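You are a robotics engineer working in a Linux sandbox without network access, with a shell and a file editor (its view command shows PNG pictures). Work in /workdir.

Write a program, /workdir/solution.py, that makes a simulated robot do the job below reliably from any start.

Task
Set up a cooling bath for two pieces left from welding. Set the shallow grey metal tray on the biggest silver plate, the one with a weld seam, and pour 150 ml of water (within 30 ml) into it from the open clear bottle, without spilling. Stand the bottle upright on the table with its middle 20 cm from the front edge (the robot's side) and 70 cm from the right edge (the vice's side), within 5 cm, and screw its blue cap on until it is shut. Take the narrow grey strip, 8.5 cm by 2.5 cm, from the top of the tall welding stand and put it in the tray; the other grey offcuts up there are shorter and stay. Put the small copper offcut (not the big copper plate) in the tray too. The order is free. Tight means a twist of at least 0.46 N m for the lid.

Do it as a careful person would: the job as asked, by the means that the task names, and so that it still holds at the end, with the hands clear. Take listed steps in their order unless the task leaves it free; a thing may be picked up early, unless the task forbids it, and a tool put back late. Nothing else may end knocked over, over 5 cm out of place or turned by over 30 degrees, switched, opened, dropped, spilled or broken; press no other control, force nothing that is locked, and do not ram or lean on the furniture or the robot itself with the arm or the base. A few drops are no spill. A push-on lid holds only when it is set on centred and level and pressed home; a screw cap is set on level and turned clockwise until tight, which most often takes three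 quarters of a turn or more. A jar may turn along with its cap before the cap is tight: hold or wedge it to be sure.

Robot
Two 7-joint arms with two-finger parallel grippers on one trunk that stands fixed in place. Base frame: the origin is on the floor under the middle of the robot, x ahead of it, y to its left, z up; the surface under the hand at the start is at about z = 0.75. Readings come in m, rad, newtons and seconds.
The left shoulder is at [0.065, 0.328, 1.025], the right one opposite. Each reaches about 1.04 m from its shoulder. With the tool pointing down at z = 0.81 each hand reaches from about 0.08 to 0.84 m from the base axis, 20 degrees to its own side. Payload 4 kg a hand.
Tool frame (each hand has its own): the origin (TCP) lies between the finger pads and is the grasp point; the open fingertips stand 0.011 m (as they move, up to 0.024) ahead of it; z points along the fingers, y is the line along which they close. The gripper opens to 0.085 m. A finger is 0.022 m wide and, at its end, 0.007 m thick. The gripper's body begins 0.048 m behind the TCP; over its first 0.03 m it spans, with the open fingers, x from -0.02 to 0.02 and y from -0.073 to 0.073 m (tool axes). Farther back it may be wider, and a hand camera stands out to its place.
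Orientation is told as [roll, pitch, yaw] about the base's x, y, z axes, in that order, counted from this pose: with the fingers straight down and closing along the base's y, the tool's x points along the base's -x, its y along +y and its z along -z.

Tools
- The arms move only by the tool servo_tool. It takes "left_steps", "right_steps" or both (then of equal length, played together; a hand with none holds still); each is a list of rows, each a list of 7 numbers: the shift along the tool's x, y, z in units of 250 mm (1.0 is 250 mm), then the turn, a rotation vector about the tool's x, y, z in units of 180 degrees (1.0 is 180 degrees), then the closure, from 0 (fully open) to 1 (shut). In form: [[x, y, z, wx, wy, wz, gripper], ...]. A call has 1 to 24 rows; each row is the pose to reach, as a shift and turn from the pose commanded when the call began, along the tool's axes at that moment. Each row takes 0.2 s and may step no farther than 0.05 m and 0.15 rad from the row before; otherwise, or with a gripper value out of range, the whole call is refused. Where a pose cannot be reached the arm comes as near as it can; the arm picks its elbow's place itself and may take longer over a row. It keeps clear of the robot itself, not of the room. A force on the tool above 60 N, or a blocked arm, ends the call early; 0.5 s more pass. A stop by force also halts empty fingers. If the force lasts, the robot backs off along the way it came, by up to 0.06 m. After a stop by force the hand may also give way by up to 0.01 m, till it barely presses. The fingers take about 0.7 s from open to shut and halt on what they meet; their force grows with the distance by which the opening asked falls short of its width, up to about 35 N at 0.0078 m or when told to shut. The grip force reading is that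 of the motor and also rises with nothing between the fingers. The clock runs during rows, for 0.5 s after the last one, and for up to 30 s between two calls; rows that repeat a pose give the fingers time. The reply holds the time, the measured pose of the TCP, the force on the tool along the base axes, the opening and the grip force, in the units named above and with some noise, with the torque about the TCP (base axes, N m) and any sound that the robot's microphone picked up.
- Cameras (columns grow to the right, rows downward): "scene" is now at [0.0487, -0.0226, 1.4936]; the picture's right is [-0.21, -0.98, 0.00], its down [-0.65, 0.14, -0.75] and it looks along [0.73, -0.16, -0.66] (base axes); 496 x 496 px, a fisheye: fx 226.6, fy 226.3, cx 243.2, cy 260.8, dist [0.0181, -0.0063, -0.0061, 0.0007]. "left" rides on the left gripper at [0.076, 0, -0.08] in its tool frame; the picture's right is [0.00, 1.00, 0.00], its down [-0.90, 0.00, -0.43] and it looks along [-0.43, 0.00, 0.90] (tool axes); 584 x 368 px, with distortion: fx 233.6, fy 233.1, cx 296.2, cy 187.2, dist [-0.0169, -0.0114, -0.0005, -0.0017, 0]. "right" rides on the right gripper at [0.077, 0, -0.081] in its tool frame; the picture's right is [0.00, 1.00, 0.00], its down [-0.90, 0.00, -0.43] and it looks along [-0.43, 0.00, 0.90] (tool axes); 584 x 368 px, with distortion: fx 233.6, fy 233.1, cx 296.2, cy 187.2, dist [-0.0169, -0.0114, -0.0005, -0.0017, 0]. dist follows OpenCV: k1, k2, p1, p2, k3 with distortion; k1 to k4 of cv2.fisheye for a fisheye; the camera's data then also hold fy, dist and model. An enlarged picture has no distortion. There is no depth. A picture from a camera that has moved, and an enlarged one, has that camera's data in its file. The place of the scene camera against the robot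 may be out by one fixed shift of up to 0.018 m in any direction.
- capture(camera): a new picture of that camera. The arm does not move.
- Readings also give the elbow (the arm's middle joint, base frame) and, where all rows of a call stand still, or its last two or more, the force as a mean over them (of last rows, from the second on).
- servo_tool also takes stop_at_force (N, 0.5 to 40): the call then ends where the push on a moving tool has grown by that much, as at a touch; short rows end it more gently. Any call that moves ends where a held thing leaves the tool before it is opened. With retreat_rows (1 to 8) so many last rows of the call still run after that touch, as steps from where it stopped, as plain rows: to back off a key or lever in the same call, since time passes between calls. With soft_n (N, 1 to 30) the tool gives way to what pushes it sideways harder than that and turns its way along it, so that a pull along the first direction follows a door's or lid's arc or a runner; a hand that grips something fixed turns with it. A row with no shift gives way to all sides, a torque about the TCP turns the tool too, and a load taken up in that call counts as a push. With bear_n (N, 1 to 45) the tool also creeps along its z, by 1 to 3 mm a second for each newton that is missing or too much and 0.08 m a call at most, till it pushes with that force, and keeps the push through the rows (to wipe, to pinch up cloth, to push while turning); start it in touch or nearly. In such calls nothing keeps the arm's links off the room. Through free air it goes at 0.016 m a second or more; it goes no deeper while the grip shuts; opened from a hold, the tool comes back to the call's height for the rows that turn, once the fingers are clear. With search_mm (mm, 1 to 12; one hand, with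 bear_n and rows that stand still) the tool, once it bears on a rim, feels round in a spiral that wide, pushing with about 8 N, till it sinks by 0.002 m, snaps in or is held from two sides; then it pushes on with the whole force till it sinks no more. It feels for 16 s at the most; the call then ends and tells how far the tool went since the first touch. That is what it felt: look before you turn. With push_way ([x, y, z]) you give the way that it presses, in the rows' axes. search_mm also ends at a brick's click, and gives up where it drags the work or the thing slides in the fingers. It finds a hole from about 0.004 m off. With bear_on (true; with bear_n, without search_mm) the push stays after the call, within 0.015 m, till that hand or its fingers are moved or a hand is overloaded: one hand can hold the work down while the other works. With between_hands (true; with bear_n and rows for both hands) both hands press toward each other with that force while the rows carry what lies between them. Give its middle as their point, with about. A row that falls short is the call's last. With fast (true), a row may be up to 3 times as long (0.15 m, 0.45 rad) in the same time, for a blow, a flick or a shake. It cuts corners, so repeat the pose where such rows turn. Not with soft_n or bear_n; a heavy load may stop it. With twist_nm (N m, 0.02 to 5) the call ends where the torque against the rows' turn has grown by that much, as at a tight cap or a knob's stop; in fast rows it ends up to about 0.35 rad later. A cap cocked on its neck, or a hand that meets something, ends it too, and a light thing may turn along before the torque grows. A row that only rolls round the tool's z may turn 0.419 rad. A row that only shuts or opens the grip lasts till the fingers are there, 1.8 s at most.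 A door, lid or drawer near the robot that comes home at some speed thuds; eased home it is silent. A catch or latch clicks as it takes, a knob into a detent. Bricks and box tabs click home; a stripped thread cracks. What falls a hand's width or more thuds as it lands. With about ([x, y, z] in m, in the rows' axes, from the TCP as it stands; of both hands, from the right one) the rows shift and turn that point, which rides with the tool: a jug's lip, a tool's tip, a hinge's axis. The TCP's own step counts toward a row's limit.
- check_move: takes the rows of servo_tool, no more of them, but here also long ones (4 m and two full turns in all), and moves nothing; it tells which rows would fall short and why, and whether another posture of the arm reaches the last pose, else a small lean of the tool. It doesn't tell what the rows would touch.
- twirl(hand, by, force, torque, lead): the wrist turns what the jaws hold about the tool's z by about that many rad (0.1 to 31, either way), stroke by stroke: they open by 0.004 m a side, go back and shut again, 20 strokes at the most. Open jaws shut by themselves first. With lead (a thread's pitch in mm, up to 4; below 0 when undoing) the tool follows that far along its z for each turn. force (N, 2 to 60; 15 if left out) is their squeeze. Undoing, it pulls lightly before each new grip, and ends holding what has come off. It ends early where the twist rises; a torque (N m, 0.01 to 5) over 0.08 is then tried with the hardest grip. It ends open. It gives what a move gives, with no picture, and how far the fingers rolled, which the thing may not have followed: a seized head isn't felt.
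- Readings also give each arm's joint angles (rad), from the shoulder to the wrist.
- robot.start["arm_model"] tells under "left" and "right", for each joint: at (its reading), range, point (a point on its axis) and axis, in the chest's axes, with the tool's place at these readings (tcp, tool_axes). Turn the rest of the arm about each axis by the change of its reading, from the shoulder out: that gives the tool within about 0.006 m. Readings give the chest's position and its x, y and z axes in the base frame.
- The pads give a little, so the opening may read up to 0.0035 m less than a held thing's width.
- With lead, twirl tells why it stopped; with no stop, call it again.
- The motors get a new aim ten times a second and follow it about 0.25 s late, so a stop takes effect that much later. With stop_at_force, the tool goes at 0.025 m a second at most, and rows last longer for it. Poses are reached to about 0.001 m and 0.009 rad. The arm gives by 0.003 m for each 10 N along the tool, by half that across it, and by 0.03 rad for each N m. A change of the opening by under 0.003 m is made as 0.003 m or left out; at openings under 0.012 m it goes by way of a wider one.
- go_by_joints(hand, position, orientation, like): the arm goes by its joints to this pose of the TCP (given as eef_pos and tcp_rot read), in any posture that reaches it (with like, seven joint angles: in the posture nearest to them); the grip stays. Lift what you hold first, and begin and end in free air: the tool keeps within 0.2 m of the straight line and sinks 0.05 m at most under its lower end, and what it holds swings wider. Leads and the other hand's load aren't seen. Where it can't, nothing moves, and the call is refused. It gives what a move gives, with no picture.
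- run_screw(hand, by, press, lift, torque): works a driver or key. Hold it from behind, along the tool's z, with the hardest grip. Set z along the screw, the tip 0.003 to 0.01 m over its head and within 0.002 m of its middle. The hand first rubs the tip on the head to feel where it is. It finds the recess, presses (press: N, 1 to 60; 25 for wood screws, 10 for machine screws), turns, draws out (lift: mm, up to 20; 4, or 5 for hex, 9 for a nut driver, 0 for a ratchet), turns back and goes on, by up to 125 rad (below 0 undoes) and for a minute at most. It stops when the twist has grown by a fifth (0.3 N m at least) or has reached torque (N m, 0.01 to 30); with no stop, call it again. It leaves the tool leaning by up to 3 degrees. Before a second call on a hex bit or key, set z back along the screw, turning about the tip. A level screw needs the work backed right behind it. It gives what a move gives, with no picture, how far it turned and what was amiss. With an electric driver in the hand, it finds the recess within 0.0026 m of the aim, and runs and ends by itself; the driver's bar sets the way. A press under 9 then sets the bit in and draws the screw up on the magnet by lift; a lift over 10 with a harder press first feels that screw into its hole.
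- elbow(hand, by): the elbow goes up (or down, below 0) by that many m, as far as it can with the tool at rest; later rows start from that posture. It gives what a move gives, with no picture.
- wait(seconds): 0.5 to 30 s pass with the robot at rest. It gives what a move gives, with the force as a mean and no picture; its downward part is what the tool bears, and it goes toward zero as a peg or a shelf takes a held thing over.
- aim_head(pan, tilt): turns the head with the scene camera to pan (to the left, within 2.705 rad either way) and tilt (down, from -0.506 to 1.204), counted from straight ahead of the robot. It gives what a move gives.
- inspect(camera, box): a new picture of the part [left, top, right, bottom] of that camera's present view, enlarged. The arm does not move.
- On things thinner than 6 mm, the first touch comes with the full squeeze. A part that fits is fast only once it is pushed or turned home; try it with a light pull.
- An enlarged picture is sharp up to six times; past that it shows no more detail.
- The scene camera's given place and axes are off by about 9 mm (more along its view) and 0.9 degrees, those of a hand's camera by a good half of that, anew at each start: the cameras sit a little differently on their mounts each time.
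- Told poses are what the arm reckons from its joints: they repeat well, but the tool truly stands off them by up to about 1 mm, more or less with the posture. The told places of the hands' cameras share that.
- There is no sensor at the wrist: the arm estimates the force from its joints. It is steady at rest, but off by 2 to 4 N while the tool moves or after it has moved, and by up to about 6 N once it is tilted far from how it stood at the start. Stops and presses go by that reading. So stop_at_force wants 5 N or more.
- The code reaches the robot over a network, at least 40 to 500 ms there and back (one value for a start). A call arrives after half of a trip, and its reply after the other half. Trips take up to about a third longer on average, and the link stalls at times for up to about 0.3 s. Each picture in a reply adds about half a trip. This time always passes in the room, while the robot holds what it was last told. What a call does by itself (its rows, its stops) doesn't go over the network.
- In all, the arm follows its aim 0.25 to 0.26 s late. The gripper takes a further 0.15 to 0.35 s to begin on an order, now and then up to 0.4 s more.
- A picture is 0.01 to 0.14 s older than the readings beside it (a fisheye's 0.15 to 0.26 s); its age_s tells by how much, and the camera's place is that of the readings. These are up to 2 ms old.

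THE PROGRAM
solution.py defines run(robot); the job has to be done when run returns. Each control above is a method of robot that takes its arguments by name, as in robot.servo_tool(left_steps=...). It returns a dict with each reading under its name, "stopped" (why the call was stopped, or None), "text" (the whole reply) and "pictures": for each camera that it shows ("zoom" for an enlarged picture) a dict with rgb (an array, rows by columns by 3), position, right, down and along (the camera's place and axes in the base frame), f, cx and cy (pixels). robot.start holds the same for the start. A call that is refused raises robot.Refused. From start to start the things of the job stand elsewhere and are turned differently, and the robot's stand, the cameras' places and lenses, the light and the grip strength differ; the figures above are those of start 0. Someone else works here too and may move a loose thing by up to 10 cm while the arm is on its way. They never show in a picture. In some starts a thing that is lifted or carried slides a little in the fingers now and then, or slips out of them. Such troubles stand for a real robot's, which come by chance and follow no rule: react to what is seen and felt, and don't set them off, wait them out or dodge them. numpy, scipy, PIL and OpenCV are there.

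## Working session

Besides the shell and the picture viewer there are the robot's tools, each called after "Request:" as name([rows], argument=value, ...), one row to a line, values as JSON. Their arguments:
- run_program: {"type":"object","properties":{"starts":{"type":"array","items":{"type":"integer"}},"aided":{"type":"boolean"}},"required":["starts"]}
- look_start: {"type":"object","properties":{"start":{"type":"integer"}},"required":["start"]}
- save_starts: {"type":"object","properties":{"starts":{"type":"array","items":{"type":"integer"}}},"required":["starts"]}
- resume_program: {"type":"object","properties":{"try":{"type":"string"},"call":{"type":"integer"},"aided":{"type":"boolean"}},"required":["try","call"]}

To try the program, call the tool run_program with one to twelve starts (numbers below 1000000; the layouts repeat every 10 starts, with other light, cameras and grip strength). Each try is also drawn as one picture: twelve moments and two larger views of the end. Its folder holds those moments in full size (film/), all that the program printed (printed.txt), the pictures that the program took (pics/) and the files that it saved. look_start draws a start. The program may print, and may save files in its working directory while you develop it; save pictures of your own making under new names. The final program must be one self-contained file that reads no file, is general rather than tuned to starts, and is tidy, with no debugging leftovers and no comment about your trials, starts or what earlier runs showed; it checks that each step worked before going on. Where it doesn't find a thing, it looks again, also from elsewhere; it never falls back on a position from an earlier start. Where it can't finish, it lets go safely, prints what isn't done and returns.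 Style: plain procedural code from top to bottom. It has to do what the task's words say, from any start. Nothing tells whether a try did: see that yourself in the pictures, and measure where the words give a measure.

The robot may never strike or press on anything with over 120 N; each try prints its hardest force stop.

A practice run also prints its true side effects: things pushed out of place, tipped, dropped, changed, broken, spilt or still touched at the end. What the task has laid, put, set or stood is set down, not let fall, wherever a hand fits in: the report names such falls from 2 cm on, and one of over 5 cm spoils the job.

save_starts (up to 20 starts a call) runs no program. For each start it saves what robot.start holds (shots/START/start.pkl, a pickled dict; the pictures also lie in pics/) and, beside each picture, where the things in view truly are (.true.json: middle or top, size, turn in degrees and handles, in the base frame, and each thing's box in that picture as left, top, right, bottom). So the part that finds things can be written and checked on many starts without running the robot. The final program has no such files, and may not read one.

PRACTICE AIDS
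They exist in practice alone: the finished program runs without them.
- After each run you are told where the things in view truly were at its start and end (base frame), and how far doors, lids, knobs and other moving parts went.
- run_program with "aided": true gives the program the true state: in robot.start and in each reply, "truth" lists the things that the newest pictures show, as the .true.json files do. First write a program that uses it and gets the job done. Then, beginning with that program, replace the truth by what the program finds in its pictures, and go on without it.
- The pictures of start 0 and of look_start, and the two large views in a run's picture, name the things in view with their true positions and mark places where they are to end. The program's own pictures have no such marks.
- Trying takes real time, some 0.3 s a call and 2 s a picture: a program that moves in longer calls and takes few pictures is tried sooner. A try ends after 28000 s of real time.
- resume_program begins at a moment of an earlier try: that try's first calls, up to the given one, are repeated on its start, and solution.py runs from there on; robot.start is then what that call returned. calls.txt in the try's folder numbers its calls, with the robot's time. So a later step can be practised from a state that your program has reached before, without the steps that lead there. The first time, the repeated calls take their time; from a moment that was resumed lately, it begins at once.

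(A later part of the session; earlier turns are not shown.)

Request:
run_program(starts=[9100,9211,9322,9433,9544,9655,9766,9877,9988,10099,10206,10318])

```text
start 9100: the program ran to its end; ended at 510 s after 214 calls; force stops 0; side effects: none; picture: runs/038_start9100/film.png
truly, at the start (base frame, m): sample tray middle [0.374, 0.015, 0.765], turned -153.0 degrees; welded sample plate middle [0.542, -0.24, 0.753], turned -111.0 degrees; water bottle middle [0.356, -0.188, 0.859], turned 102.0 degrees; welding table middle [0.947, -0.126, 0.375], turned -90.0 degrees; run-off strip middle [0.622, 0.297, 1.161], turned -90.0 degrees; copper offcut middle [0.233, -0.048, 0.752], turned -21.0 degrees; stainless shim middle [0.617, 0.375, 1.161], turned -76.0 degrees; air valve middle [0.44, 0.441, 0.814], turned to 0.0 degrees (shut 0.0, open 90.0); steel offcut middle [0.715, 0.307, 1.162], turned -86.0 degrees; lid middle [0.42, -0.32, 0.758], turned -90.0 degrees; jig lever middle [0.33, 0.551, 0.819], turned to 0.0 degrees (shut 0.0, open 90.0); steel offcut middle [0.775, 0.314, 1.161], turned -88.0 degrees; scouring pad middle [0.56, -0.39, 0.761]
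truly, at the end (base frame, m): sample tray middle [0.542, -0.239, 0.771], turned -111.0 degrees; welded sample plate middle [0.542, -0.24, 0.753], turned -111.0 degrees; water bottle middle [0.404, -0.195, 0.859], turned 101.0 degrees; welding table middle [0.947, -0.126, 0.375], turned -90.0 degrees; stainless shim middle [0.617, 0.375, 1.161], turned -76.0 degrees; lid middle [0.404, -0.195, 0.964], turned -52.0 degrees; air valve middle [0.44, 0.441, 0.814], turned to 0.0 degrees (shut 0.0, open 90.0); jig lever middle [0.33, 0.551, 0.819], turned to 0.0 degrees (shut 0.0, open 90.0); steel offcut middle [0.715, 0.307, 1.162], turned -86.0 degrees; marker pen middle [0.54, -0.57, 0.759], turned -75.0 degrees; scouring pad middle [0.56, -0.39, 0.761]; steel offcut middle [0.775, 0.314, 1.161], turned -88.0 degrees; steel block middle [0.66, -0.39, 0.775], turned -85.0 degrees
truly, parts that move: air valve turns from 0 (shut) to 90 (open) degrees: 0 at the start, 0 to 0 on the way, 0 at the end; jig lever turns from 0 (shut) to 90 (open) degrees: 0 at the start, 0 to 0 on the way, 0 at the end; vice screw handle turns from 0 (shut) to 2448 (open) degrees: 0 at the start, 0 to 0 on the way, 0 at the end; vice jaw slides from 0 (shut) to 34 (open) mm: 0 at the start, 0 to 0 on the way, 0 at the end

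start 9211: the program ran to its end; ended at 530 s after 241 calls; force stops 0; side effects: none; picture: runs/038_start9211/film.png
truly, at the start (base frame, m): sample tray middle [0.331, 0.083, 0.765], turned 64.0 degrees; welded sample plate middle [0.695, -0.24, 0.753], turned 89.0 degrees; water bottle middle [0.39, -0.207, 0.859], turned -127.0 degrees; welding table middle [0.997, -0.126, 0.375], turned -90.0 degrees; run-off strip middle [0.672, 0.297, 1.161], turned -90.0 degrees; copper offcut middle [0.282, -0.067, 0.752], turned -12.0 degrees; stainless shim middle [0.667, 0.375, 1.161], turned -76.0 degrees; air valve middle [0.49, 0.441, 0.814], turned to 0.0 degrees (shut 0.0, open 90.0); jig lever middle [0.38, 0.551, 0.819], turned to 0.0 degrees (shut 0.0, open 90.0); lid middle [0.47, -0.32, 0.758], turned -90.0 degrees; steel offcut middle [0.765, 0.307, 1.162], turned -86.0 degrees; scouring pad middle [0.61, -0.39, 0.761]
truly, at the end (base frame, m): sample tray middle [0.694, -0.237, 0.771], turned 89.0 degrees; water bottle middle [0.447, -0.199, 0.859], turned -129.0 degrees; welding table middle [0.997, -0.126, 0.375], turned -90.0 degrees; stainless shim middle [0.667, 0.375, 1.161], turned -76.0 degrees; lid middle [0.447, -0.199, 0.964], turned -51.0 degrees; air valve middle [0.49, 0.441, 0.814], turned to 0.0 degrees (shut 0.0, open 90.0); jig lever middle [0.38, 0.551, 0.819], turned to 0.0 degrees (shut 0.0, open 90.0); marker pen middle [0.59, -0.57, 0.759], turned -75.0 degrees; steel offcut middle [0.765, 0.307, 1.162], turned -86.0 degrees; scouring pad middle [0.61, -0.39, 0.761]
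truly, parts that move: air valve turns from 0 (shut) to 90 (open) degrees: 0 at the start, 0 to 0 on the way, 0 at the end; jig lever turns from 0 (shut) to 90 (open) degrees: 0 at the start, 0 to 0 on the way, 0 at the end; vice screw handle turns from 0 (shut) to 2448 (open) degrees: 0 at the start, 0 to 0 on the way, 0 at the end; vice jaw slides from 0 (shut) to 34 (open) mm: 0 at the start, 0 to 0 on the way, 0 at the end

start 9322: the program ran to its end; ended at 560 s after 255 calls; force stops 0; side effects: none; picture: runs/038_start9322/film.png
truly, at the start (base frame, m): sample tray middle [0.373, 0.271, 0.765], turned 2.0 degrees; welded sample plate middle [0.564, -0.179, 0.753], turned -3.0 degrees; water bottle middle [0.344, 0.033, 0.859], turned 4.0 degrees; welding table middle [0.947, -0.076, 0.375], turned -90.0 degrees; run-off strip middle [0.622, 0.347, 1.161], turned -90.0 degrees; copper offcut middle [0.319, -0.071, 0.752], turned -34.0 degrees; stainless shim middle [0.617, 0.425, 1.161], turned -76.0 degrees; steel offcut middle [0.715, 0.357, 1.162], turned -86.0 degrees; air valve middle [0.44, 0.491, 0.814], turned to 0.0 degrees (shut 0.0, open 90.0); lid middle [0.42, -0.27, 0.758], turned -90.0 degrees; steel offcut middle [0.775, 0.364, 1.161], turned -88.0 degrees; jig lever middle [0.33, 0.601, 0.819], turned to 0.0 degrees (shut 0.0, open 90.0); scouring pad middle [0.56, -0.34, 0.761]; marker pen middle [0.54, -0.52, 0.759], turned -75.0 degrees
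truly, at the end (base frame, m): sample tray middle [0.565, -0.179, 0.771], turned -2.0 degrees; welded sample plate middle [0.564, -0.179, 0.753], turned -3.0 degrees; water bottle middle [0.402, -0.147, 0.859], turned 10.0 degrees; welding table middle [0.947, -0.076, 0.375], turned -90.0 degrees; stainless shim middle [0.617, 0.425, 1.161], turned -76.0 degrees; air valve middle [0.44, 0.491, 0.814], turned to 0.0 degrees (shut 0.0, open 90.0); steel offcut middle [0.715, 0.357, 1.162], turned -86.0 degrees; lid middle [0.402, -0.147, 0.964], turned 51.0 degrees; marker pen middle [0.54, -0.52, 0.759], turned -75.0 degrees; jig lever middle [0.33, 0.601, 0.819], turned to 0.0 degrees (shut 0.0, open 90.0); scouring pad middle [0.56, -0.34, 0.761]; steel offcut middle [0.775, 0.364, 1.161], turned -88.0 degrees; vice screw handle middle [0.534, -0.779, 0.816], turned to 0.0 degrees (shut 0.0, open 2448.0); vice jaw middle [0.603, -0.76, 0.822], slid to 0.0 (shut 0.0, open 0.034)
truly, parts that move: air valve turns from 0 (shut) to 90 (open) degrees: 0 at the start, 0 to 0 on the way, 0 at the end; jig lever turns from 0 (shut) to 90 (open) degrees: 0 at the start, 0 to 0 on the way, 0 at the end; vice screw handle turns from 0 (shut) to 2448 (open) degrees: 0 at the start, 0 to 0 on the way, 0 at the end; vice jaw slides from 0 (shut) to 34 (open) mm: 0 at the start, 0 to 0 on the way, 0 at the end

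start 9433: the program ran to its end; ended at 486 s after 215 calls; force stops 0; side effects: none; picture: runs/038_start9433/film.png
truly, at the start (base frame, m): sample tray middle [0.284, 0.214, 0.765], turned -165.0 degrees; welded sample plate middle [0.649, -0.229, 0.753], turned 155.0 degrees; water bottle middle [0.408, -0.153, 0.859], turned 16.0 degrees; welding table middle [0.947, -0.176, 0.375], turned -90.0 degrees; run-off strip middle [0.622, 0.247, 1.161], turned -90.0 degrees; copper offcut middle [0.428, 0.072, 0.752], turned 59.0 degrees; stainless shim middle [0.617, 0.325, 1.161], turned -76.0 degrees; air valve middle [0.44, 0.391, 0.814], turned to 0.0 degrees (shut 0.0, open 90.0); steel offcut middle [0.715, 0.257, 1.162], turned -86.0 degrees; jig lever middle [0.33, 0.501, 0.819], turned to 0.0 degrees (shut 0.0, open 90.0); lid middle [0.42, -0.37, 0.758], turned -90.0 degrees; steel offcut middle [0.775, 0.264, 1.161], turned -88.0 degrees; scouring pad middle [0.56, -0.44, 0.761]
truly, at the end (base frame, m): sample tray middle [0.651, -0.23, 0.771], turned 154.0 degrees; welded sample plate middle [0.649, -0.229, 0.753], turned 155.0 degrees; water bottle middle [0.396, -0.252, 0.859], turned 11.0 degrees; welding table middle [0.947, -0.176, 0.375], turned -90.0 degrees; stainless shim middle [0.617, 0.325, 1.161], turned -76.0 degrees; lid middle [0.396, -0.252, 0.964], turned -50.0 degrees; air valve middle [0.44, 0.391, 0.814], turned to 0.0 degrees (shut 0.0, open 90.0); jig lever middle [0.33, 0.501, 0.819], turned to 0.0 degrees (shut 0.0, open 90.0); steel offcut middle [0.715, 0.257, 1.162], turned -86.0 degrees; scouring pad middle [0.56, -0.44, 0.761]; marker pen middle [0.54, -0.62, 0.759], turned -75.0 degrees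; steel block middle [0.66, -0.44, 0.775], turned -85.0 degrees; steel offcut middle [0.775, 0.264, 1.161], turned -88.0 degrees
truly, parts that move: air valve turns from 0 (shut) to 90 (open) degrees: 0 at the start, 0 to 0 on the way, 0 at the end; jig lever turns from 0 (shut) to 90 (open) degrees: 0 at the start, 0 to 0 on the way, 0 at the end; vice screw handle turns from 0 (shut) to 2448 (open) degrees: 0 at the start, 0 to 0 on the way, 0 at the end; vice jaw slides from 0 (shut) to 34 (open) mm: 0 at the start, 0 to 0 on the way, 0 at the end

start 9544: the program ran to its end; ended at 622 s after 314 calls; force stops 0; side effects: none; picture: runs/038_start9544/film.png
truly, at the start (base frame, m): sample tray middle [0.271, 0.131, 0.765], turned 52.0 degrees; welded sample plate middle [0.673, -0.181, 0.753], turned 100.0 degrees; water bottle middle [0.243, -0.073, 0.859], turned 21.0 degrees; welding table middle [0.947, -0.126, 0.375], turned -90.0 degrees; run-off strip middle [0.622, 0.297, 1.161], turned -90.0 degrees; copper offcut middle [0.357, -0.322, 0.752], turned 9.0 degrees; stainless shim middle [0.617, 0.375, 1.161], turned -76.0 degrees; air valve middle [0.44, 0.441, 0.814], turned to 0.0 degrees (shut 0.0, open 90.0); steel offcut middle [0.715, 0.307, 1.162], turned -86.0 degrees; lid middle [0.42, -0.32, 0.758], turned -90.0 degrees; jig lever middle [0.33, 0.551, 0.819], turned to 0.0 degrees (shut 0.0, open 90.0); steel offcut middle [0.775, 0.314, 1.161], turned -88.0 degrees; scouring pad middle [0.56, -0.39, 0.761]
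truly, at the end (base frame, m): sample tray middle [0.676, -0.182, 0.771], turned 100.0 degrees; welded sample plate middle [0.673, -0.181, 0.753], turned 100.0 degrees; water bottle middle [0.404, -0.198, 0.859], turned 41.0 degrees; welding table middle [0.947, -0.126, 0.375], turned -90.0 degrees; stainless shim middle [0.617, 0.375, 1.161], turned -76.0 degrees; lid middle [0.404, -0.198, 0.964], turned 54.0 degrees; air valve middle [0.44, 0.441, 0.814], turned to 0.0 degrees (shut 0.0, open 90.0); jig lever middle [0.33, 0.551, 0.819], turned to 0.0 degrees (shut 0.0, open 90.0); steel offcut middle [0.715, 0.307, 1.162], turned -86.0 degrees; marker pen middle [0.54, -0.57, 0.759], turned -75.0 degrees; scouring pad middle [0.56, -0.39, 0.761]; steel offcut middle [0.775, 0.314, 1.161], turned -88.0 degrees; steel block middle [0.66, -0.39, 0.775], turned -85.0 degrees
truly, parts that move: air valve turns from 0 (shut) to 90 (open) degrees: 0 at the start, 0 to 0 on the way, 0 at the end; jig lever turns from 0 (shut) to 90 (open) degrees: 0 at the start, 0 to 0 on the way, 0 at the end; vice screw handle turns from 0 (shut) to 2448 (open) degrees: 0 at the start, 0 to 0 on the way, 0 at the end; vice jaw slides from 0 (shut) to 34 (open) mm: 0 at the start, 0 to 0 on the way, 0 at the end; locating dowel slides from 0 (shut) to 12 (open) mm: 0 at the start, 0 to 0 on the way, 0 at the end

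start 9655: the program ran to its end; ended at 440 s after 214 calls; force stops 0; side effects: none; picture: runs/038_start9655/film.png
truly, at the start (base frame, m): sample tray middle [0.287, 0.083, 0.765], turned 152.0 degrees; welded sample plate middle [0.652, -0.192, 0.753], turned 84.0 degrees; water bottle middle [0.459, -0.098, 0.859], turned -99.0 degrees; welding table middle [0.947, -0.176, 0.375], turned -90.0 degrees; run-off strip middle [0.622, 0.247, 1.161], turned -90.0 degrees; copper offcut middle [0.231, -0.152, 0.752], turned 24.0 degrees; stainless shim middle [0.617, 0.325, 1.161], turned -76.0 degrees; air valve middle [0.44, 0.391, 0.814], turned to 0.0 degrees (shut 0.0, open 90.0); steel offcut middle [0.715, 0.257, 1.162], turned -86.0 degrees; jig lever middle [0.33, 0.501, 0.819], turned to 0.0 degrees (shut 0.0, open 90.0); lid middle [0.42, -0.37, 0.758], turned -90.0 degrees; steel offcut middle [0.775, 0.264, 1.161], turned -88.0 degrees; scouring pad middle [0.56, -0.44, 0.761]
truly, at the end (base frame, m): sample tray middle [0.652, -0.191, 0.771], turned 84.0 degrees; welded sample plate middle [0.652, -0.192, 0.753], turned 84.0 degrees; water bottle middle [0.403, -0.243, 0.859], turned -112.0 degrees; welding table middle [0.947, -0.176, 0.375], turned -90.0 degrees; stainless shim middle [0.617, 0.325, 1.161], turned -76.0 degrees; lid middle [0.403, -0.243, 0.964], turned 56.0 degrees; air valve middle [0.44, 0.391, 0.814], turned to 0.0 degrees (shut 0.0, open 90.0); jig lever middle [0.33, 0.501, 0.819], turned to 0.0 degrees (shut 0.0, open 90.0); steel offcut middle [0.715, 0.257, 1.162], turned -86.0 degrees; scouring pad middle [0.56, -0.44, 0.761]; marker pen middle [0.54, -0.62, 0.759], turned -75.0 degrees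; steel block middle [0.66, -0.44, 0.775], turned -85.0 degrees; steel offcut middle [0.775, 0.264, 1.161], turned -88.0 degrees
truly, parts that move: air valve turns from 0 (shut) to 90 (open) degrees: 0 at the start, 0 to 0 on the way, 0 at the end; jig lever turns from 0 (shut) to 90 (open) degrees: 0 at the start, 0 to 0 on the way, 0 at the end; vice screw handle turns from 0 (shut) to 2448 (open) degrees: 0 at the start, 0 to 0 on the way, 0 at the end; vice jaw slides from 0 (shut) to 34 (open) mm: 0 at the start, 0 to 0 on the way, 0 at the end

start 9766: the program ran to its end; ended at 513 s after 218 calls; force stops 0; side effects: none; picture: runs/038_start9766/film.png
truly, at the start (base frame, m): sample tray middle [0.425, 0.283, 0.765], turned 17.0 degrees; welded sample plate middle [0.651, -0.136, 0.753], turned 83.0 degrees; water bottle middle [0.452, -0.023, 0.859], turned 168.0 degrees; welding table middle [0.947, -0.076, 0.375], turned -90.0 degrees; run-off strip middle [0.622, 0.347, 1.161], turned -90.0 degrees; copper offcut middle [0.263, -0.108, 0.752], turned -178.0 degrees; stainless shim middle [0.617, 0.425, 1.161], turned -76.0 degrees; steel offcut middle [0.715, 0.357, 1.162], turned -86.0 degrees; air valve middle [0.44, 0.491, 0.814], turned to 0.0 degrees (shut 0.0, open 90.0); lid middle [0.42, -0.27, 0.758], turned -90.0 degrees; steel offcut middle [0.775, 0.364, 1.161], turned -88.0 degrees; jig lever middle [0.33, 0.601, 0.819], turned to 0.0 degrees (shut 0.0, open 90.0); scouring pad middle [0.56, -0.34, 0.761]; marker pen middle [0.54, -0.52, 0.759], turned -75.0 degrees
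truly, at the end (base frame, m): sample tray middle [0.65, -0.135, 0.771], turned -98.0 degrees; welded sample plate middle [0.651, -0.136, 0.753], turned 82.0 degrees; water bottle middle [0.398, -0.151, 0.859], turned 161.0 degrees; welding table middle [0.947, -0.076, 0.375], turned -90.0 degrees; stainless shim middle [0.617, 0.425, 1.161], turned -76.0 degrees; air valve middle [0.44, 0.491, 0.814], turned to 0.0 degrees (shut 0.0, open 90.0); steel offcut middle [0.715, 0.357, 1.162], turned -86.0 degrees; lid middle [0.398, -0.151, 0.964], turned -49.0 degrees; marker pen middle [0.54, -0.52, 0.759], turned -75.0 degrees; jig lever middle [0.33, 0.601, 0.819], turned to 0.0 degrees (shut 0.0, open 90.0); scouring pad middle [0.56, -0.34, 0.761]; steel offcut middle [0.775, 0.364, 1.161], turned -88.0 degrees; vice screw handle middle [0.534, -0.779, 0.816], turned to 0.0 degrees (shut 0.0, open 2448.0); vice jaw middle [0.603, -0.76, 0.822], slid to 0.0 (shut 0.0, open 0.034)
truly, parts that move: air valve turns from 0 (shut) to 90 (open) degrees: 0 at the start, 0 to 0 on the way, 0 at the end; jig lever turns from 0 (shut) to 90 (open) degrees: 0 at the start, 0 to 0 on the way, 0 at the end; vice screw handle turns from 0 (shut) to 2448 (open) degrees: 0 at the start, 0 to 0 on the way, 0 at the end; vice jaw slides from 0 (shut) to 34 (open) mm: 0 at the start, 0 to 0 on the way, 0 at the end

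start 9877: the program ran to its end; ended at 701 s after 304 calls; force stops 0; side effects: none; picture: runs/038_start9877/film.png
truly, at the start (base frame, m): sample tray middle [0.39, 0.253, 0.765], turned -31.0 degrees; welded sample plate middle [0.609, -0.144, 0.753], turned 29.0 degrees; water bottle middle [0.442, -0.023, 0.859], turned -8.0 degrees; welding table middle [0.997, -0.126, 0.375], turned -90.0 degrees; run-off strip middle [0.672, 0.297, 1.161], turned -90.0 degrees; copper offcut middle [0.276, -0.237, 0.752], turned -54.0 degrees; stainless shim middle [0.667, 0.375, 1.161], turned -76.0 degrees; air valve middle [0.49, 0.441, 0.814], turned to 0.0 degrees (shut 0.0, open 90.0); jig lever middle [0.38, 0.551, 0.819], turned to 0.0 degrees (shut 0.0, open 90.0); lid middle [0.47, -0.32, 0.758], turned -90.0 degrees; steel offcut middle [0.765, 0.307, 1.162], turned -86.0 degrees; scouring pad middle [0.61, -0.39, 0.761]
truly, at the end (base frame, m): sample tray middle [0.608, -0.143, 0.771], turned 29.0 degrees; welded sample plate middle [0.609, -0.144, 0.753], turned 29.0 degrees; water bottle middle [0.452, -0.2, 0.859], turned -19.0 degrees; welding table middle [0.997, -0.126, 0.375], turned -90.0 degrees; stainless shim middle [0.667, 0.375, 1.161], turned -76.0 degrees; lid middle [0.452, -0.2, 0.963], turned 51.0 degrees; air valve middle [0.49, 0.441, 0.814], turned to 0.0 degrees (shut 0.0, open 90.0); jig lever middle [0.38, 0.551, 0.819], turned to 0.0 degrees (shut 0.0, open 90.0); marker pen middle [0.59, -0.57, 0.759], turned -75.0 degrees; steel offcut middle [0.765, 0.307, 1.162], turned -86.0 degrees; scouring pad middle [0.61, -0.39, 0.761]
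truly, parts that move: air valve turns from 0 (shut) to 90 (open) degrees: 0 at the start, 0 to 0 on the way, 0 at the end; jig lever turns from 0 (shut) to 90 (open) degrees: 0 at the start, 0 to 0 on the way, 0 at the end; vice screw handle turns from 0 (shut) to 2448 (open) degrees: 0 at the start, 0 to 0 on the way, 0 at the end; vice jaw slides from 0 (shut) to 34 (open) mm: 0 at the start, 0 to 0 on the way, 0 at the end

start 9988: the program ran to its end; ended at 509 s after 225 calls; force stops 0; side effects: none; picture: runs/038_start9988/film.png
truly, at the start (base frame, m): sample tray middle [0.316, 0.179, 0.765], turned 126.0 degrees; welded sample plate middle [0.529, -0.193, 0.753], turned -89.0 degrees; water bottle middle [0.265, -0.069, 0.859], turned -24.0 degrees; welding table middle [0.947, -0.076, 0.375], turned -90.0 degrees; run-off strip middle [0.622, 0.347, 1.161], turned -90.0 degrees; copper offcut middle [0.227, -0.166, 0.752], turned -142.0 degrees; stainless shim middle [0.617, 0.425, 1.161], turned -76.0 degrees; steel offcut middle [0.715, 0.357, 1.162], turned -86.0 degrees; air valve middle [0.44, 0.491, 0.814], turned to 0.0 degrees (shut 0.0, open 90.0); lid middle [0.42, -0.27, 0.758], turned -90.0 degrees; steel offcut middle [0.775, 0.364, 1.161], turned -88.0 degrees; jig lever middle [0.33, 0.601, 0.819], turned to 0.0 degrees (shut 0.0, open 90.0); scouring pad middle [0.56, -0.34, 0.761]; marker pen middle [0.54, -0.52, 0.759], turned -75.0 degrees
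truly, at the end (base frame, m): sample tray middle [0.53, -0.192, 0.771], turned 91.0 degrees; welded sample plate middle [0.529, -0.193, 0.753], turned -89.0 degrees; water bottle middle [0.404, -0.148, 0.859], turned -12.0 degrees; welding table middle [0.947, -0.076, 0.375], turned -90.0 degrees; stainless shim middle [0.617, 0.425, 1.161], turned -76.0 degrees; air valve middle [0.44, 0.491, 0.814], turned to 0.0 degrees (shut 0.0, open 90.0); steel offcut middle [0.715, 0.357, 1.162], turned -86.0 degrees; lid middle [0.404, -0.148, 0.964], turned -48.0 degrees; marker pen middle [0.54, -0.52, 0.759], turned -75.0 degrees; jig lever middle [0.33, 0.601, 0.819], turned to 0.0 degrees (shut 0.0, open 90.0); steel offcut middle [0.775, 0.364, 1.161], turned -88.0 degrees; scouring pad middle [0.56, -0.34, 0.761]; vice screw handle middle [0.534, -0.779, 0.816], turned to 0.0 degrees (shut 0.0, open 2448.0); vice jaw middle [0.603, -0.76, 0.822], slid to 0.0 (shut 0.0, open 0.034)
truly, parts that move: air valve turns from 0 (shut) to 90 (open) degrees: 0 at the start, 0 to 0 on the way, 0 at the end; jig lever turns from 0 (shut) to 90 (open) degrees: 0 at the start, 0 to 0 on the way, 0 at the end; vice screw handle turns from 0 (shut) to 2448 (open) degrees: 0 at the start, 0 to 0 on the way, 0 at the end; vice jaw slides from 0 (shut) to 34 (open) mm: 0 at the start, 0 to 0 on the way, 0 at the end

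start 10099: the program ran to its end; ended at 511 s after 219 calls; force stops 0; side effects: none; picture: runs/038_start10099/film.png
truly, at the start (base frame, m): sample tray middle [0.34, 0.175, 0.765], turned 133.0 degrees; welded sample plate middle [0.663, -0.213, 0.753], turned -173.0 degrees; water bottle middle [0.452, -0.018, 0.859], turned -56.0 degrees; welding table middle [0.997, -0.126, 0.375], turned -90.0 degrees; run-off strip middle [0.672, 0.297, 1.161], turned -90.0 degrees; copper offcut middle [0.308, -0.143, 0.752], turned -90.0 degrees; stainless shim middle [0.667, 0.375, 1.161], turned -76.0 degrees; air valve middle [0.49, 0.441, 0.814], turned to 0.0 degrees (shut 0.0, open 90.0); jig lever middle [0.38, 0.551, 0.819], turned to 0.0 degrees (shut 0.0, open 90.0); lid middle [0.47, -0.32, 0.758], turned -90.0 degrees; steel offcut middle [0.765, 0.307, 1.162], turned -86.0 degrees; scouring pad middle [0.61, -0.39, 0.761]
truly, at the end (base frame, m): sample tray middle [0.661, -0.213, 0.771], turned 8.0 degrees; welded sample plate middle [0.663, -0.213, 0.753], turned -173.0 degrees; water bottle middle [0.449, -0.2, 0.859], turned -51.0 degrees; welding table middle [0.997, -0.126, 0.375], turned -90.0 degrees; stainless shim middle [0.667, 0.375, 1.161], turned -76.0 degrees; lid middle [0.449, -0.2, 0.964], turned 56.0 degrees; air valve middle [0.49, 0.441, 0.814], turned to 0.0 degrees (shut 0.0, open 90.0); jig lever middle [0.38, 0.551, 0.819], turned to 0.0 degrees (shut 0.0, open 90.0); marker pen middle [0.59, -0.57, 0.759], turned -75.0 degrees; steel offcut middle [0.765, 0.307, 1.162], turned -86.0 degrees; scouring pad middle [0.61, -0.39, 0.761]
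truly, parts that move: air valve turns from 0 (shut) to 90 (open) degrees: 0 at the start, 0 to 0 on the way, 0 at the end; jig lever turns from 0 (shut) to 90 (open) degrees: 0 at the start, 0 to 0 on the way, 0 at the end; vice screw handle turns from 0 (shut) to 2448 (open) degrees: 0 at the start, 0 to 0 on the way, 0 at the end; vice jaw slides from 0 (shut) to 34 (open) mm: 0 at the start, 0 to 0 on the way, 0 at the end

start 10206: the program ran to its end; ended at 520 s after 278 calls; force stops 0; side effects: none; picture: runs/038_start10206/film.png
truly, at the start (base frame, m): sample tray middle [0.425, 0.283, 0.765], turned 17.0 degrees; welded sample plate middle [0.651, -0.136, 0.753], turned 83.0 degrees; water bottle middle [0.452, -0.023, 0.859], turned 168.0 degrees; welding table middle [0.947, -0.076, 0.375], turned -90.0 degrees; run-off strip middle [0.622, 0.347, 1.161], turned -90.0 degrees; copper offcut middle [0.263, -0.108, 0.752], turned -178.0 degrees; stainless shim middle [0.617, 0.425, 1.161], turned -76.0 degrees; steel offcut middle [0.715, 0.357, 1.162], turned -86.0 degrees; air valve middle [0.44, 0.491, 0.814], turned to 0.0 degrees (shut 0.0, open 90.0); lid middle [0.42, -0.27, 0.758], turned -90.0 degrees; steel offcut middle [0.775, 0.364, 1.161], turned -88.0 degrees; jig lever middle [0.33, 0.601, 0.819], turned to 0.0 degrees (shut 0.0, open 90.0); scouring pad middle [0.56, -0.34, 0.761]; marker pen middle [0.54, -0.52, 0.759], turned -75.0 degrees
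truly, at the end (base frame, m): sample tray middle [0.653, -0.137, 0.771], turned -97.0 degrees; welded sample plate middle [0.651, -0.136, 0.753], turned 82.0 degrees; water bottle middle [0.4, -0.15, 0.859], turned 161.0 degrees; welding table middle [0.947, -0.076, 0.375], turned -90.0 degrees; stainless shim middle [0.617, 0.425, 1.161], turned -76.0 degrees; air valve middle [0.44, 0.491, 0.814], turned to 0.0 degrees (shut 0.0, open 90.0); steel offcut middle [0.715, 0.357, 1.162], turned -86.0 degrees; lid middle [0.4, -0.15, 0.964], turned 57.0 degrees; marker pen middle [0.54, -0.52, 0.759], turned -75.0 degrees; jig lever middle [0.33, 0.601, 0.819], turned to 0.0 degrees (shut 0.0, open 90.0); scouring pad middle [0.56, -0.34, 0.761]; steel offcut middle [0.775, 0.364, 1.161], turned -88.0 degrees; vice screw handle middle [0.534, -0.779, 0.816], turned to 0.0 degrees (shut 0.0, open 2448.0); vice jaw middle [0.603, -0.76, 0.822], slid to 0.0 (shut 0.0, open 0.034)
truly, parts that move: air valve turns from 0 (shut) to 90 (open) degrees: 0 at the start, 0 to 0 on the way, 0 at the end; jig lever turns from 0 (shut) to 90 (open) degrees: 0 at the start, 0 to 0 on the way, 0 at the end; vice screw handle turns from 0 (shut) to 2448 (open) degrees: 0 at the start, 0 to 0 on the way, 0 at the end; vice jaw slides from 0 (shut) to 34 (open) mm: 0 at the start, 0 to 0 on the way, 0 at the end

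start 10318: the program ran to its end; ended at 468 s after 228 calls; force stops 0; side effects: none; picture: runs/038_start10318/film.png
truly, at the start (base frame, m): sample tray middle [0.316, 0.179, 0.765], turned 126.0 degrees; welded sample plate middle [0.529, -0.193, 0.753], turned -89.0 degrees; water bottle middle [0.265, -0.069, 0.859], turned -24.0 degrees; welding table middle [0.947, -0.076, 0.375], turned -90.0 degrees; run-off strip middle [0.622, 0.347, 1.161], turned -90.0 degrees; copper offcut middle [0.227, -0.166, 0.752], turned -142.0 degrees; stainless shim middle [0.617, 0.425, 1.161], turned -76.0 degrees; steel offcut middle [0.715, 0.357, 1.162], turned -86.0 degrees; air valve middle [0.44, 0.491, 0.814], turned to 0.0 degrees (shut 0.0, open 90.0); lid middle [0.42, -0.27, 0.758], turned -90.0 degrees; steel offcut middle [0.775, 0.364, 1.161], turned -88.0 degrees; jig lever middle [0.33, 0.601, 0.819], turned to 0.0 degrees (shut 0.0, open 90.0); scouring pad middle [0.56, -0.34, 0.761]; marker pen middle [0.54, -0.52, 0.759], turned -75.0 degrees
truly, at the end (base frame, m): sample tray middle [0.529, -0.193, 0.771], turned 91.0 degrees; welded sample plate middle [0.529, -0.193, 0.753], turned -89.0 degrees; water bottle middle [0.4, -0.149, 0.859], turned -14.0 degrees; welding table middle [0.947, -0.076, 0.375], turned -90.0 degrees; stainless shim middle [0.617, 0.425, 1.161], turned -76.0 degrees; air valve middle [0.44, 0.491, 0.814], turned to 0.0 degrees (shut 0.0, open 90.0); steel offcut middle [0.715, 0.357, 1.162], turned -86.0 degrees; lid middle [0.4, -0.149, 0.964], turned -50.0 degrees; marker pen middle [0.54, -0.52, 0.759], turned -75.0 degrees; jig lever middle [0.33, 0.601, 0.819], turned to 0.0 degrees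 (shut 0.0, open 90.0); scouring pad middle [0.56, -0.34, 0.761]; steel offcut middle [0.775, 0.364, 1.161], turned -88.0 degrees; vice screw handle middle [0.534, -0.779, 0.816], turned to 0.0 degrees (shut 0.0, open 2448.0); vice jaw middle [0.603, -0.76, 0.822], slid to 0.0 (shut 0.0, open 0.034)
truly, parts that move: air valve turns from 0 (shut) to 90 (open) degrees: 0 at the start, 0 to 0 on the way, 0 at the end; jig lever turns from 0 (shut) to 90 (open) degrees: 0 at the start, 0 to 0 on the way, 0 at the end; vice screw handle turns from 0 (shut) to 2448 (open) degrees: 0 at the start, 0 to 0 on the way, 0 at the end; vice jaw slides from 0 (shut) to 34 (open) mm: 0 at the start, 0 to 0 on the way, 0 at the end
```

```bash
cd /workdir && export OMP_NUM_THREADS=1 && cat dev/vend.py | head -60; for d in runs/038*; do echo $d $(wc -c < $d/printed.txt) refused=$(grep -ci refus $d/calls.txt); done; python dev/vend.py '038*'
```

```text
"""Montage of the end state of unaided runs: python dev/vend.py 'pattern'"""
import sys, json, glob, re; sys.path.insert(0,'/workdir/dev')
from vt import *
ims=[]; labs=[]
for d in sorted(glob.glob('/workdir/runs/'+sys.argv[1])):
    p=sorted(glob.glob(d+'/pics/*_zoom.png'))[-1]
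    ims.append(np.array(Image.open(p).convert('RGB'))); labs.append(d.split('/')[-1]+' '+p.split('/')[-1])
show(ims,4,0.8,labs)
runs/038_start10099 0 refused=0
runs/038_start10206 0 refused=0
runs/038_start10318 0 refused=0
runs/038_start9100 0 refused=0
runs/038_start9211 0 refused=0
runs/038_start9322 0 refused=0
runs/038_start9433 0 refused=0
runs/038_start9544 0 refused=0
runs/038_start9655 0 refused=0
runs/038_start9766 0 refused=0
runs/038_start9877 0 refused=0
runs/038_start9988 0 refused=0
```

```bash
cd /workdir && export OMP_NUM_THREADS=1 && cat dev/vml2.py | head -70; timeout 550 python dev/vml2.py '038*'
```

```text
"""Water levels in unaided runs from the left camera's close-ups: python dev/vml2.py 'pattern'"""
import sys; sys.path.insert(0,'/workdir/dev')
from vml import *
ims=[]; labs=[]
for d in sorted(glob.glob('/workdir/runs/'+sys.argv[1])):
    ps=sorted(glob.glob(d+'/pics/*.png')); v0=pic(d+'/pics/000_left.png')
    out=[]
    for a,p in zip(ps,ps[1:]):
        if not (a.endswith('left.png') and p.endswith('zoom.png')): continue
        c,v=pic(a),pic(p)
        if np.linalg.norm(c['position']-v['position'])>.002 or c['position'][2]>1.05: continue
        R=c['axes']@np.array([[0,1,0],[-.9026,0,-.4305],[-.4305,0,.9026]]); P=c['position']-R@[.076,0,-.08]
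        axes=R@tool_axes(np.array([0,0,0,0,GRIP_LEAN])).T
        if axes[2,2]<.998 or not .88<P[2]<.93 or v['axes'][2,2]>-.45: continue
        pivot=P+.002*axes[:,0]; c['camera']='left'
        ring,fit=fit_round('ring',[c],pivot+axes[:,2]*(RING_HEIGHT-.123),axes,(0.012,0.004,0.028))
        foot=pivot+axes[:,2]*((ring-pivot)@axes[:,2]-RING_HEIGHT)
        r=water_line(v,foot,axes[:,2],levels)
        bearing=np.degrees(np.arctan2(*(foot-v['position'])[1::-1]))
        im,_=sample(v,foot+levels[:,None,None]*axes[:,2]+np.array([heading(bearing+x) for x in np.arange(-40,41)])*BOTTLE_BORE)
        out.append((v['name'],round(levels[r.argmax()]*1000,1),round(r.max(),2),im))
    print(d.split('/')[-1],[(n,float(l),float(s)) for n,l,s,_ in out],'ml %.0f'%((out[0][1]-out[-1][1])*ML_PER_METRE/1000),flush=True)
    for n,l,s,im in (out[0],out[-1]):
        im=np.clip((im-np.median(im))*4+128,0,255); im[np.abs(levels*1000-l)<.21,:10]=(255,0,0)
        ims.append(im[::-1]); labs.append(d.split('start')[-1]+' '+n)
show(ims,12,1.4,labs)
038_start10099 [('155', 107.0, 0.6299999952316284), ('178', 91.0, 0.6499999761581421), ('202', 72.2, 0.5400000214576721)] ml 166
038_start10206 [('173', 94.6, 0.5600000023841858), ('196', 71.0, 0.5799999833106995), ('235', 66.2, 0.6000000238418579), ('264', 65.8, 0.5699999928474426)] ml 138
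038_start10318 [('163', 99.0, 0.6499999761581421), ('186', 76.2, 0.6200000047683716), ('208', 65.8, 0.6000000238418579)] ml 159
038_start9100 [('148', 95.4, 0.5799999833106995), ('171', 71.8, 0.6499999761581421), ('195', 61.4, 0.6399999856948853)] ml 162
038_start9211 [('175', 92.6, 0.699999988079071), ('199', 71.0, 0.6299999952316284), ('222', 61.8, 0.6299999952316284)] ml 147
038_start9322 [('195', 86.6, 0.5699999928474426), ('219', 63.8, 0.6200000047683716), ('242', 51.8, 0.6299999952316284)] ml 166
038_start9433 [('151', 102.6, 0.7099999785423279), ('173', 83.8, 0.6800000071525574), ('197', 69.0, 0.6399999856948853)] ml 161
038_start9544 [('173', 84.2, 0.6499999761581421), ('197', 63.8, 0.6299999952316284), ('225', 58.6, 0.6000000238418579), ('252', 63.0, 0.6499999761581421), ('276', 51.0, 0.6100000143051147), ('304', 52.6, 0.6499999761581421)] ml 151
038_start9655 [('147', 101.4, 0.6899999976158142), ('170', 79.8, 0.6499999761581421), ('194', 67.8, 0.699999988079071)] ml 161
038_start9766 [('156', 89.8, 0.6700000166893005), ('179', 69.4, 0.6499999761581421), ('203', 55.4, 0.5799999833106995)] ml 164
038_start9877 [('222', 113.4, 0.699999988079071), ('250', 113.8, 0.6700000166893005), ('272', 94.6, 0.7200000286102295), ('294', 84.6, 0.6700000166893005)] ml 138
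038_start9988 [('159', 88.6, 0.699999988079071), ('183', 66.6, 0.6299999952316284), ('206', 58.6, 0.6299999952316284)] ml 143
```

View /tmp/m.png

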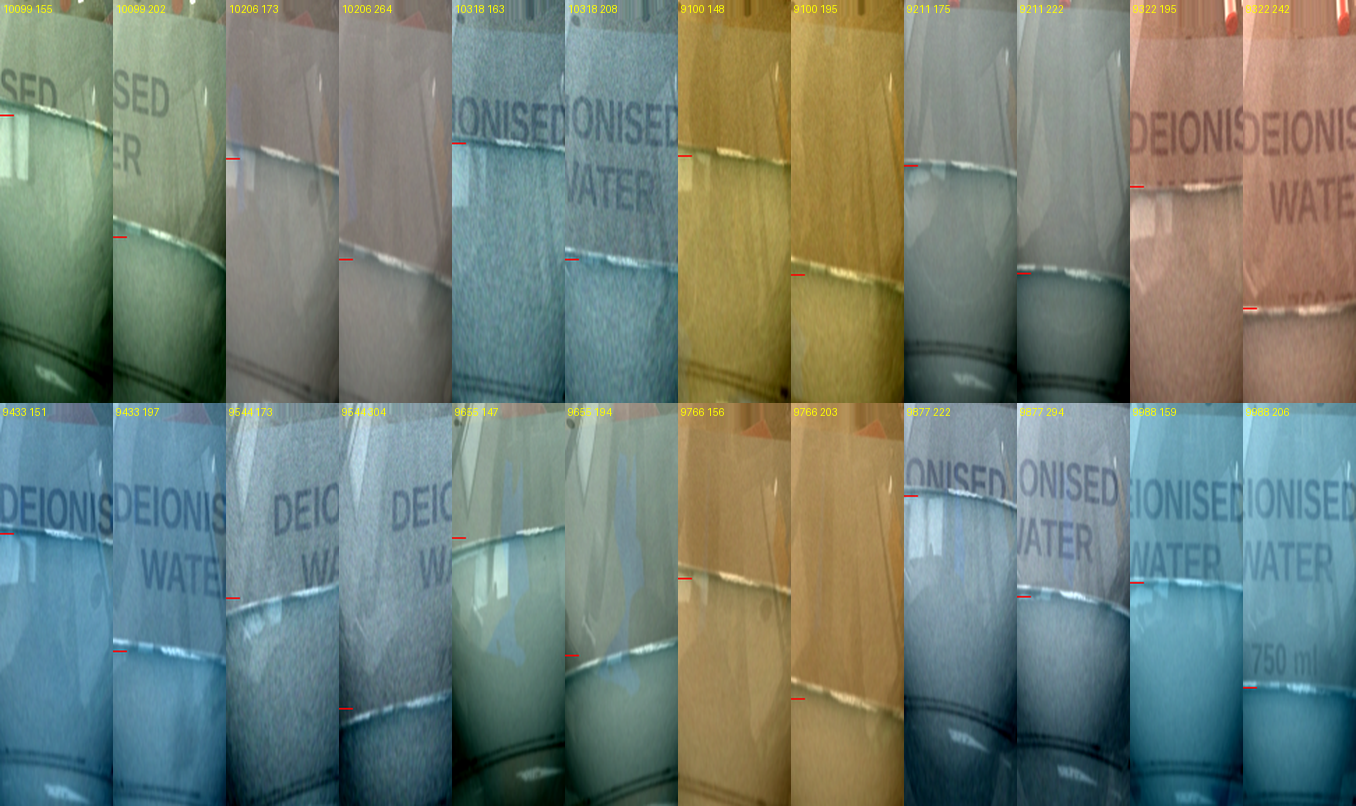

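```bash
cd /workdir && export OMP_NUM_THREADS=1 && python dev/vend.py '038*'; ls runs/038_start9544/film | head -20; for d in runs/038*; do echo $d; grep -i twirl $d/calls.txt | cut -c1-220; done
```

```text
00_0s.png
01_34s.png
02_53s.png
03_109s.png
04_140s.png
05_176s.png
06_208s.png
07_262s.png
08_331s.png
09_414s.png
10_489s.png
11_622s.png
runs/038_start10099
210 488.7 s twirl
runs/038_start10206
269 500.6 s twirl
runs/038_start10318
217 447.9 s twirl
runs/038_start9100
205 487.8 s twirl
runs/038_start9211
232 509.4 s twirl
runs/038_start9322
246 537.3 s twirl
runs/038_start9433
206 465.0 s twirl
runs/038_start9544
305 601.4 s twirl
runs/038_start9655
205 420.3 s twirl
runs/038_start9766
209 489.1 s twirl
runs/038_start9877
295 677.5 s twirl
runs/038_start9988
216 486.4 s twirl
```

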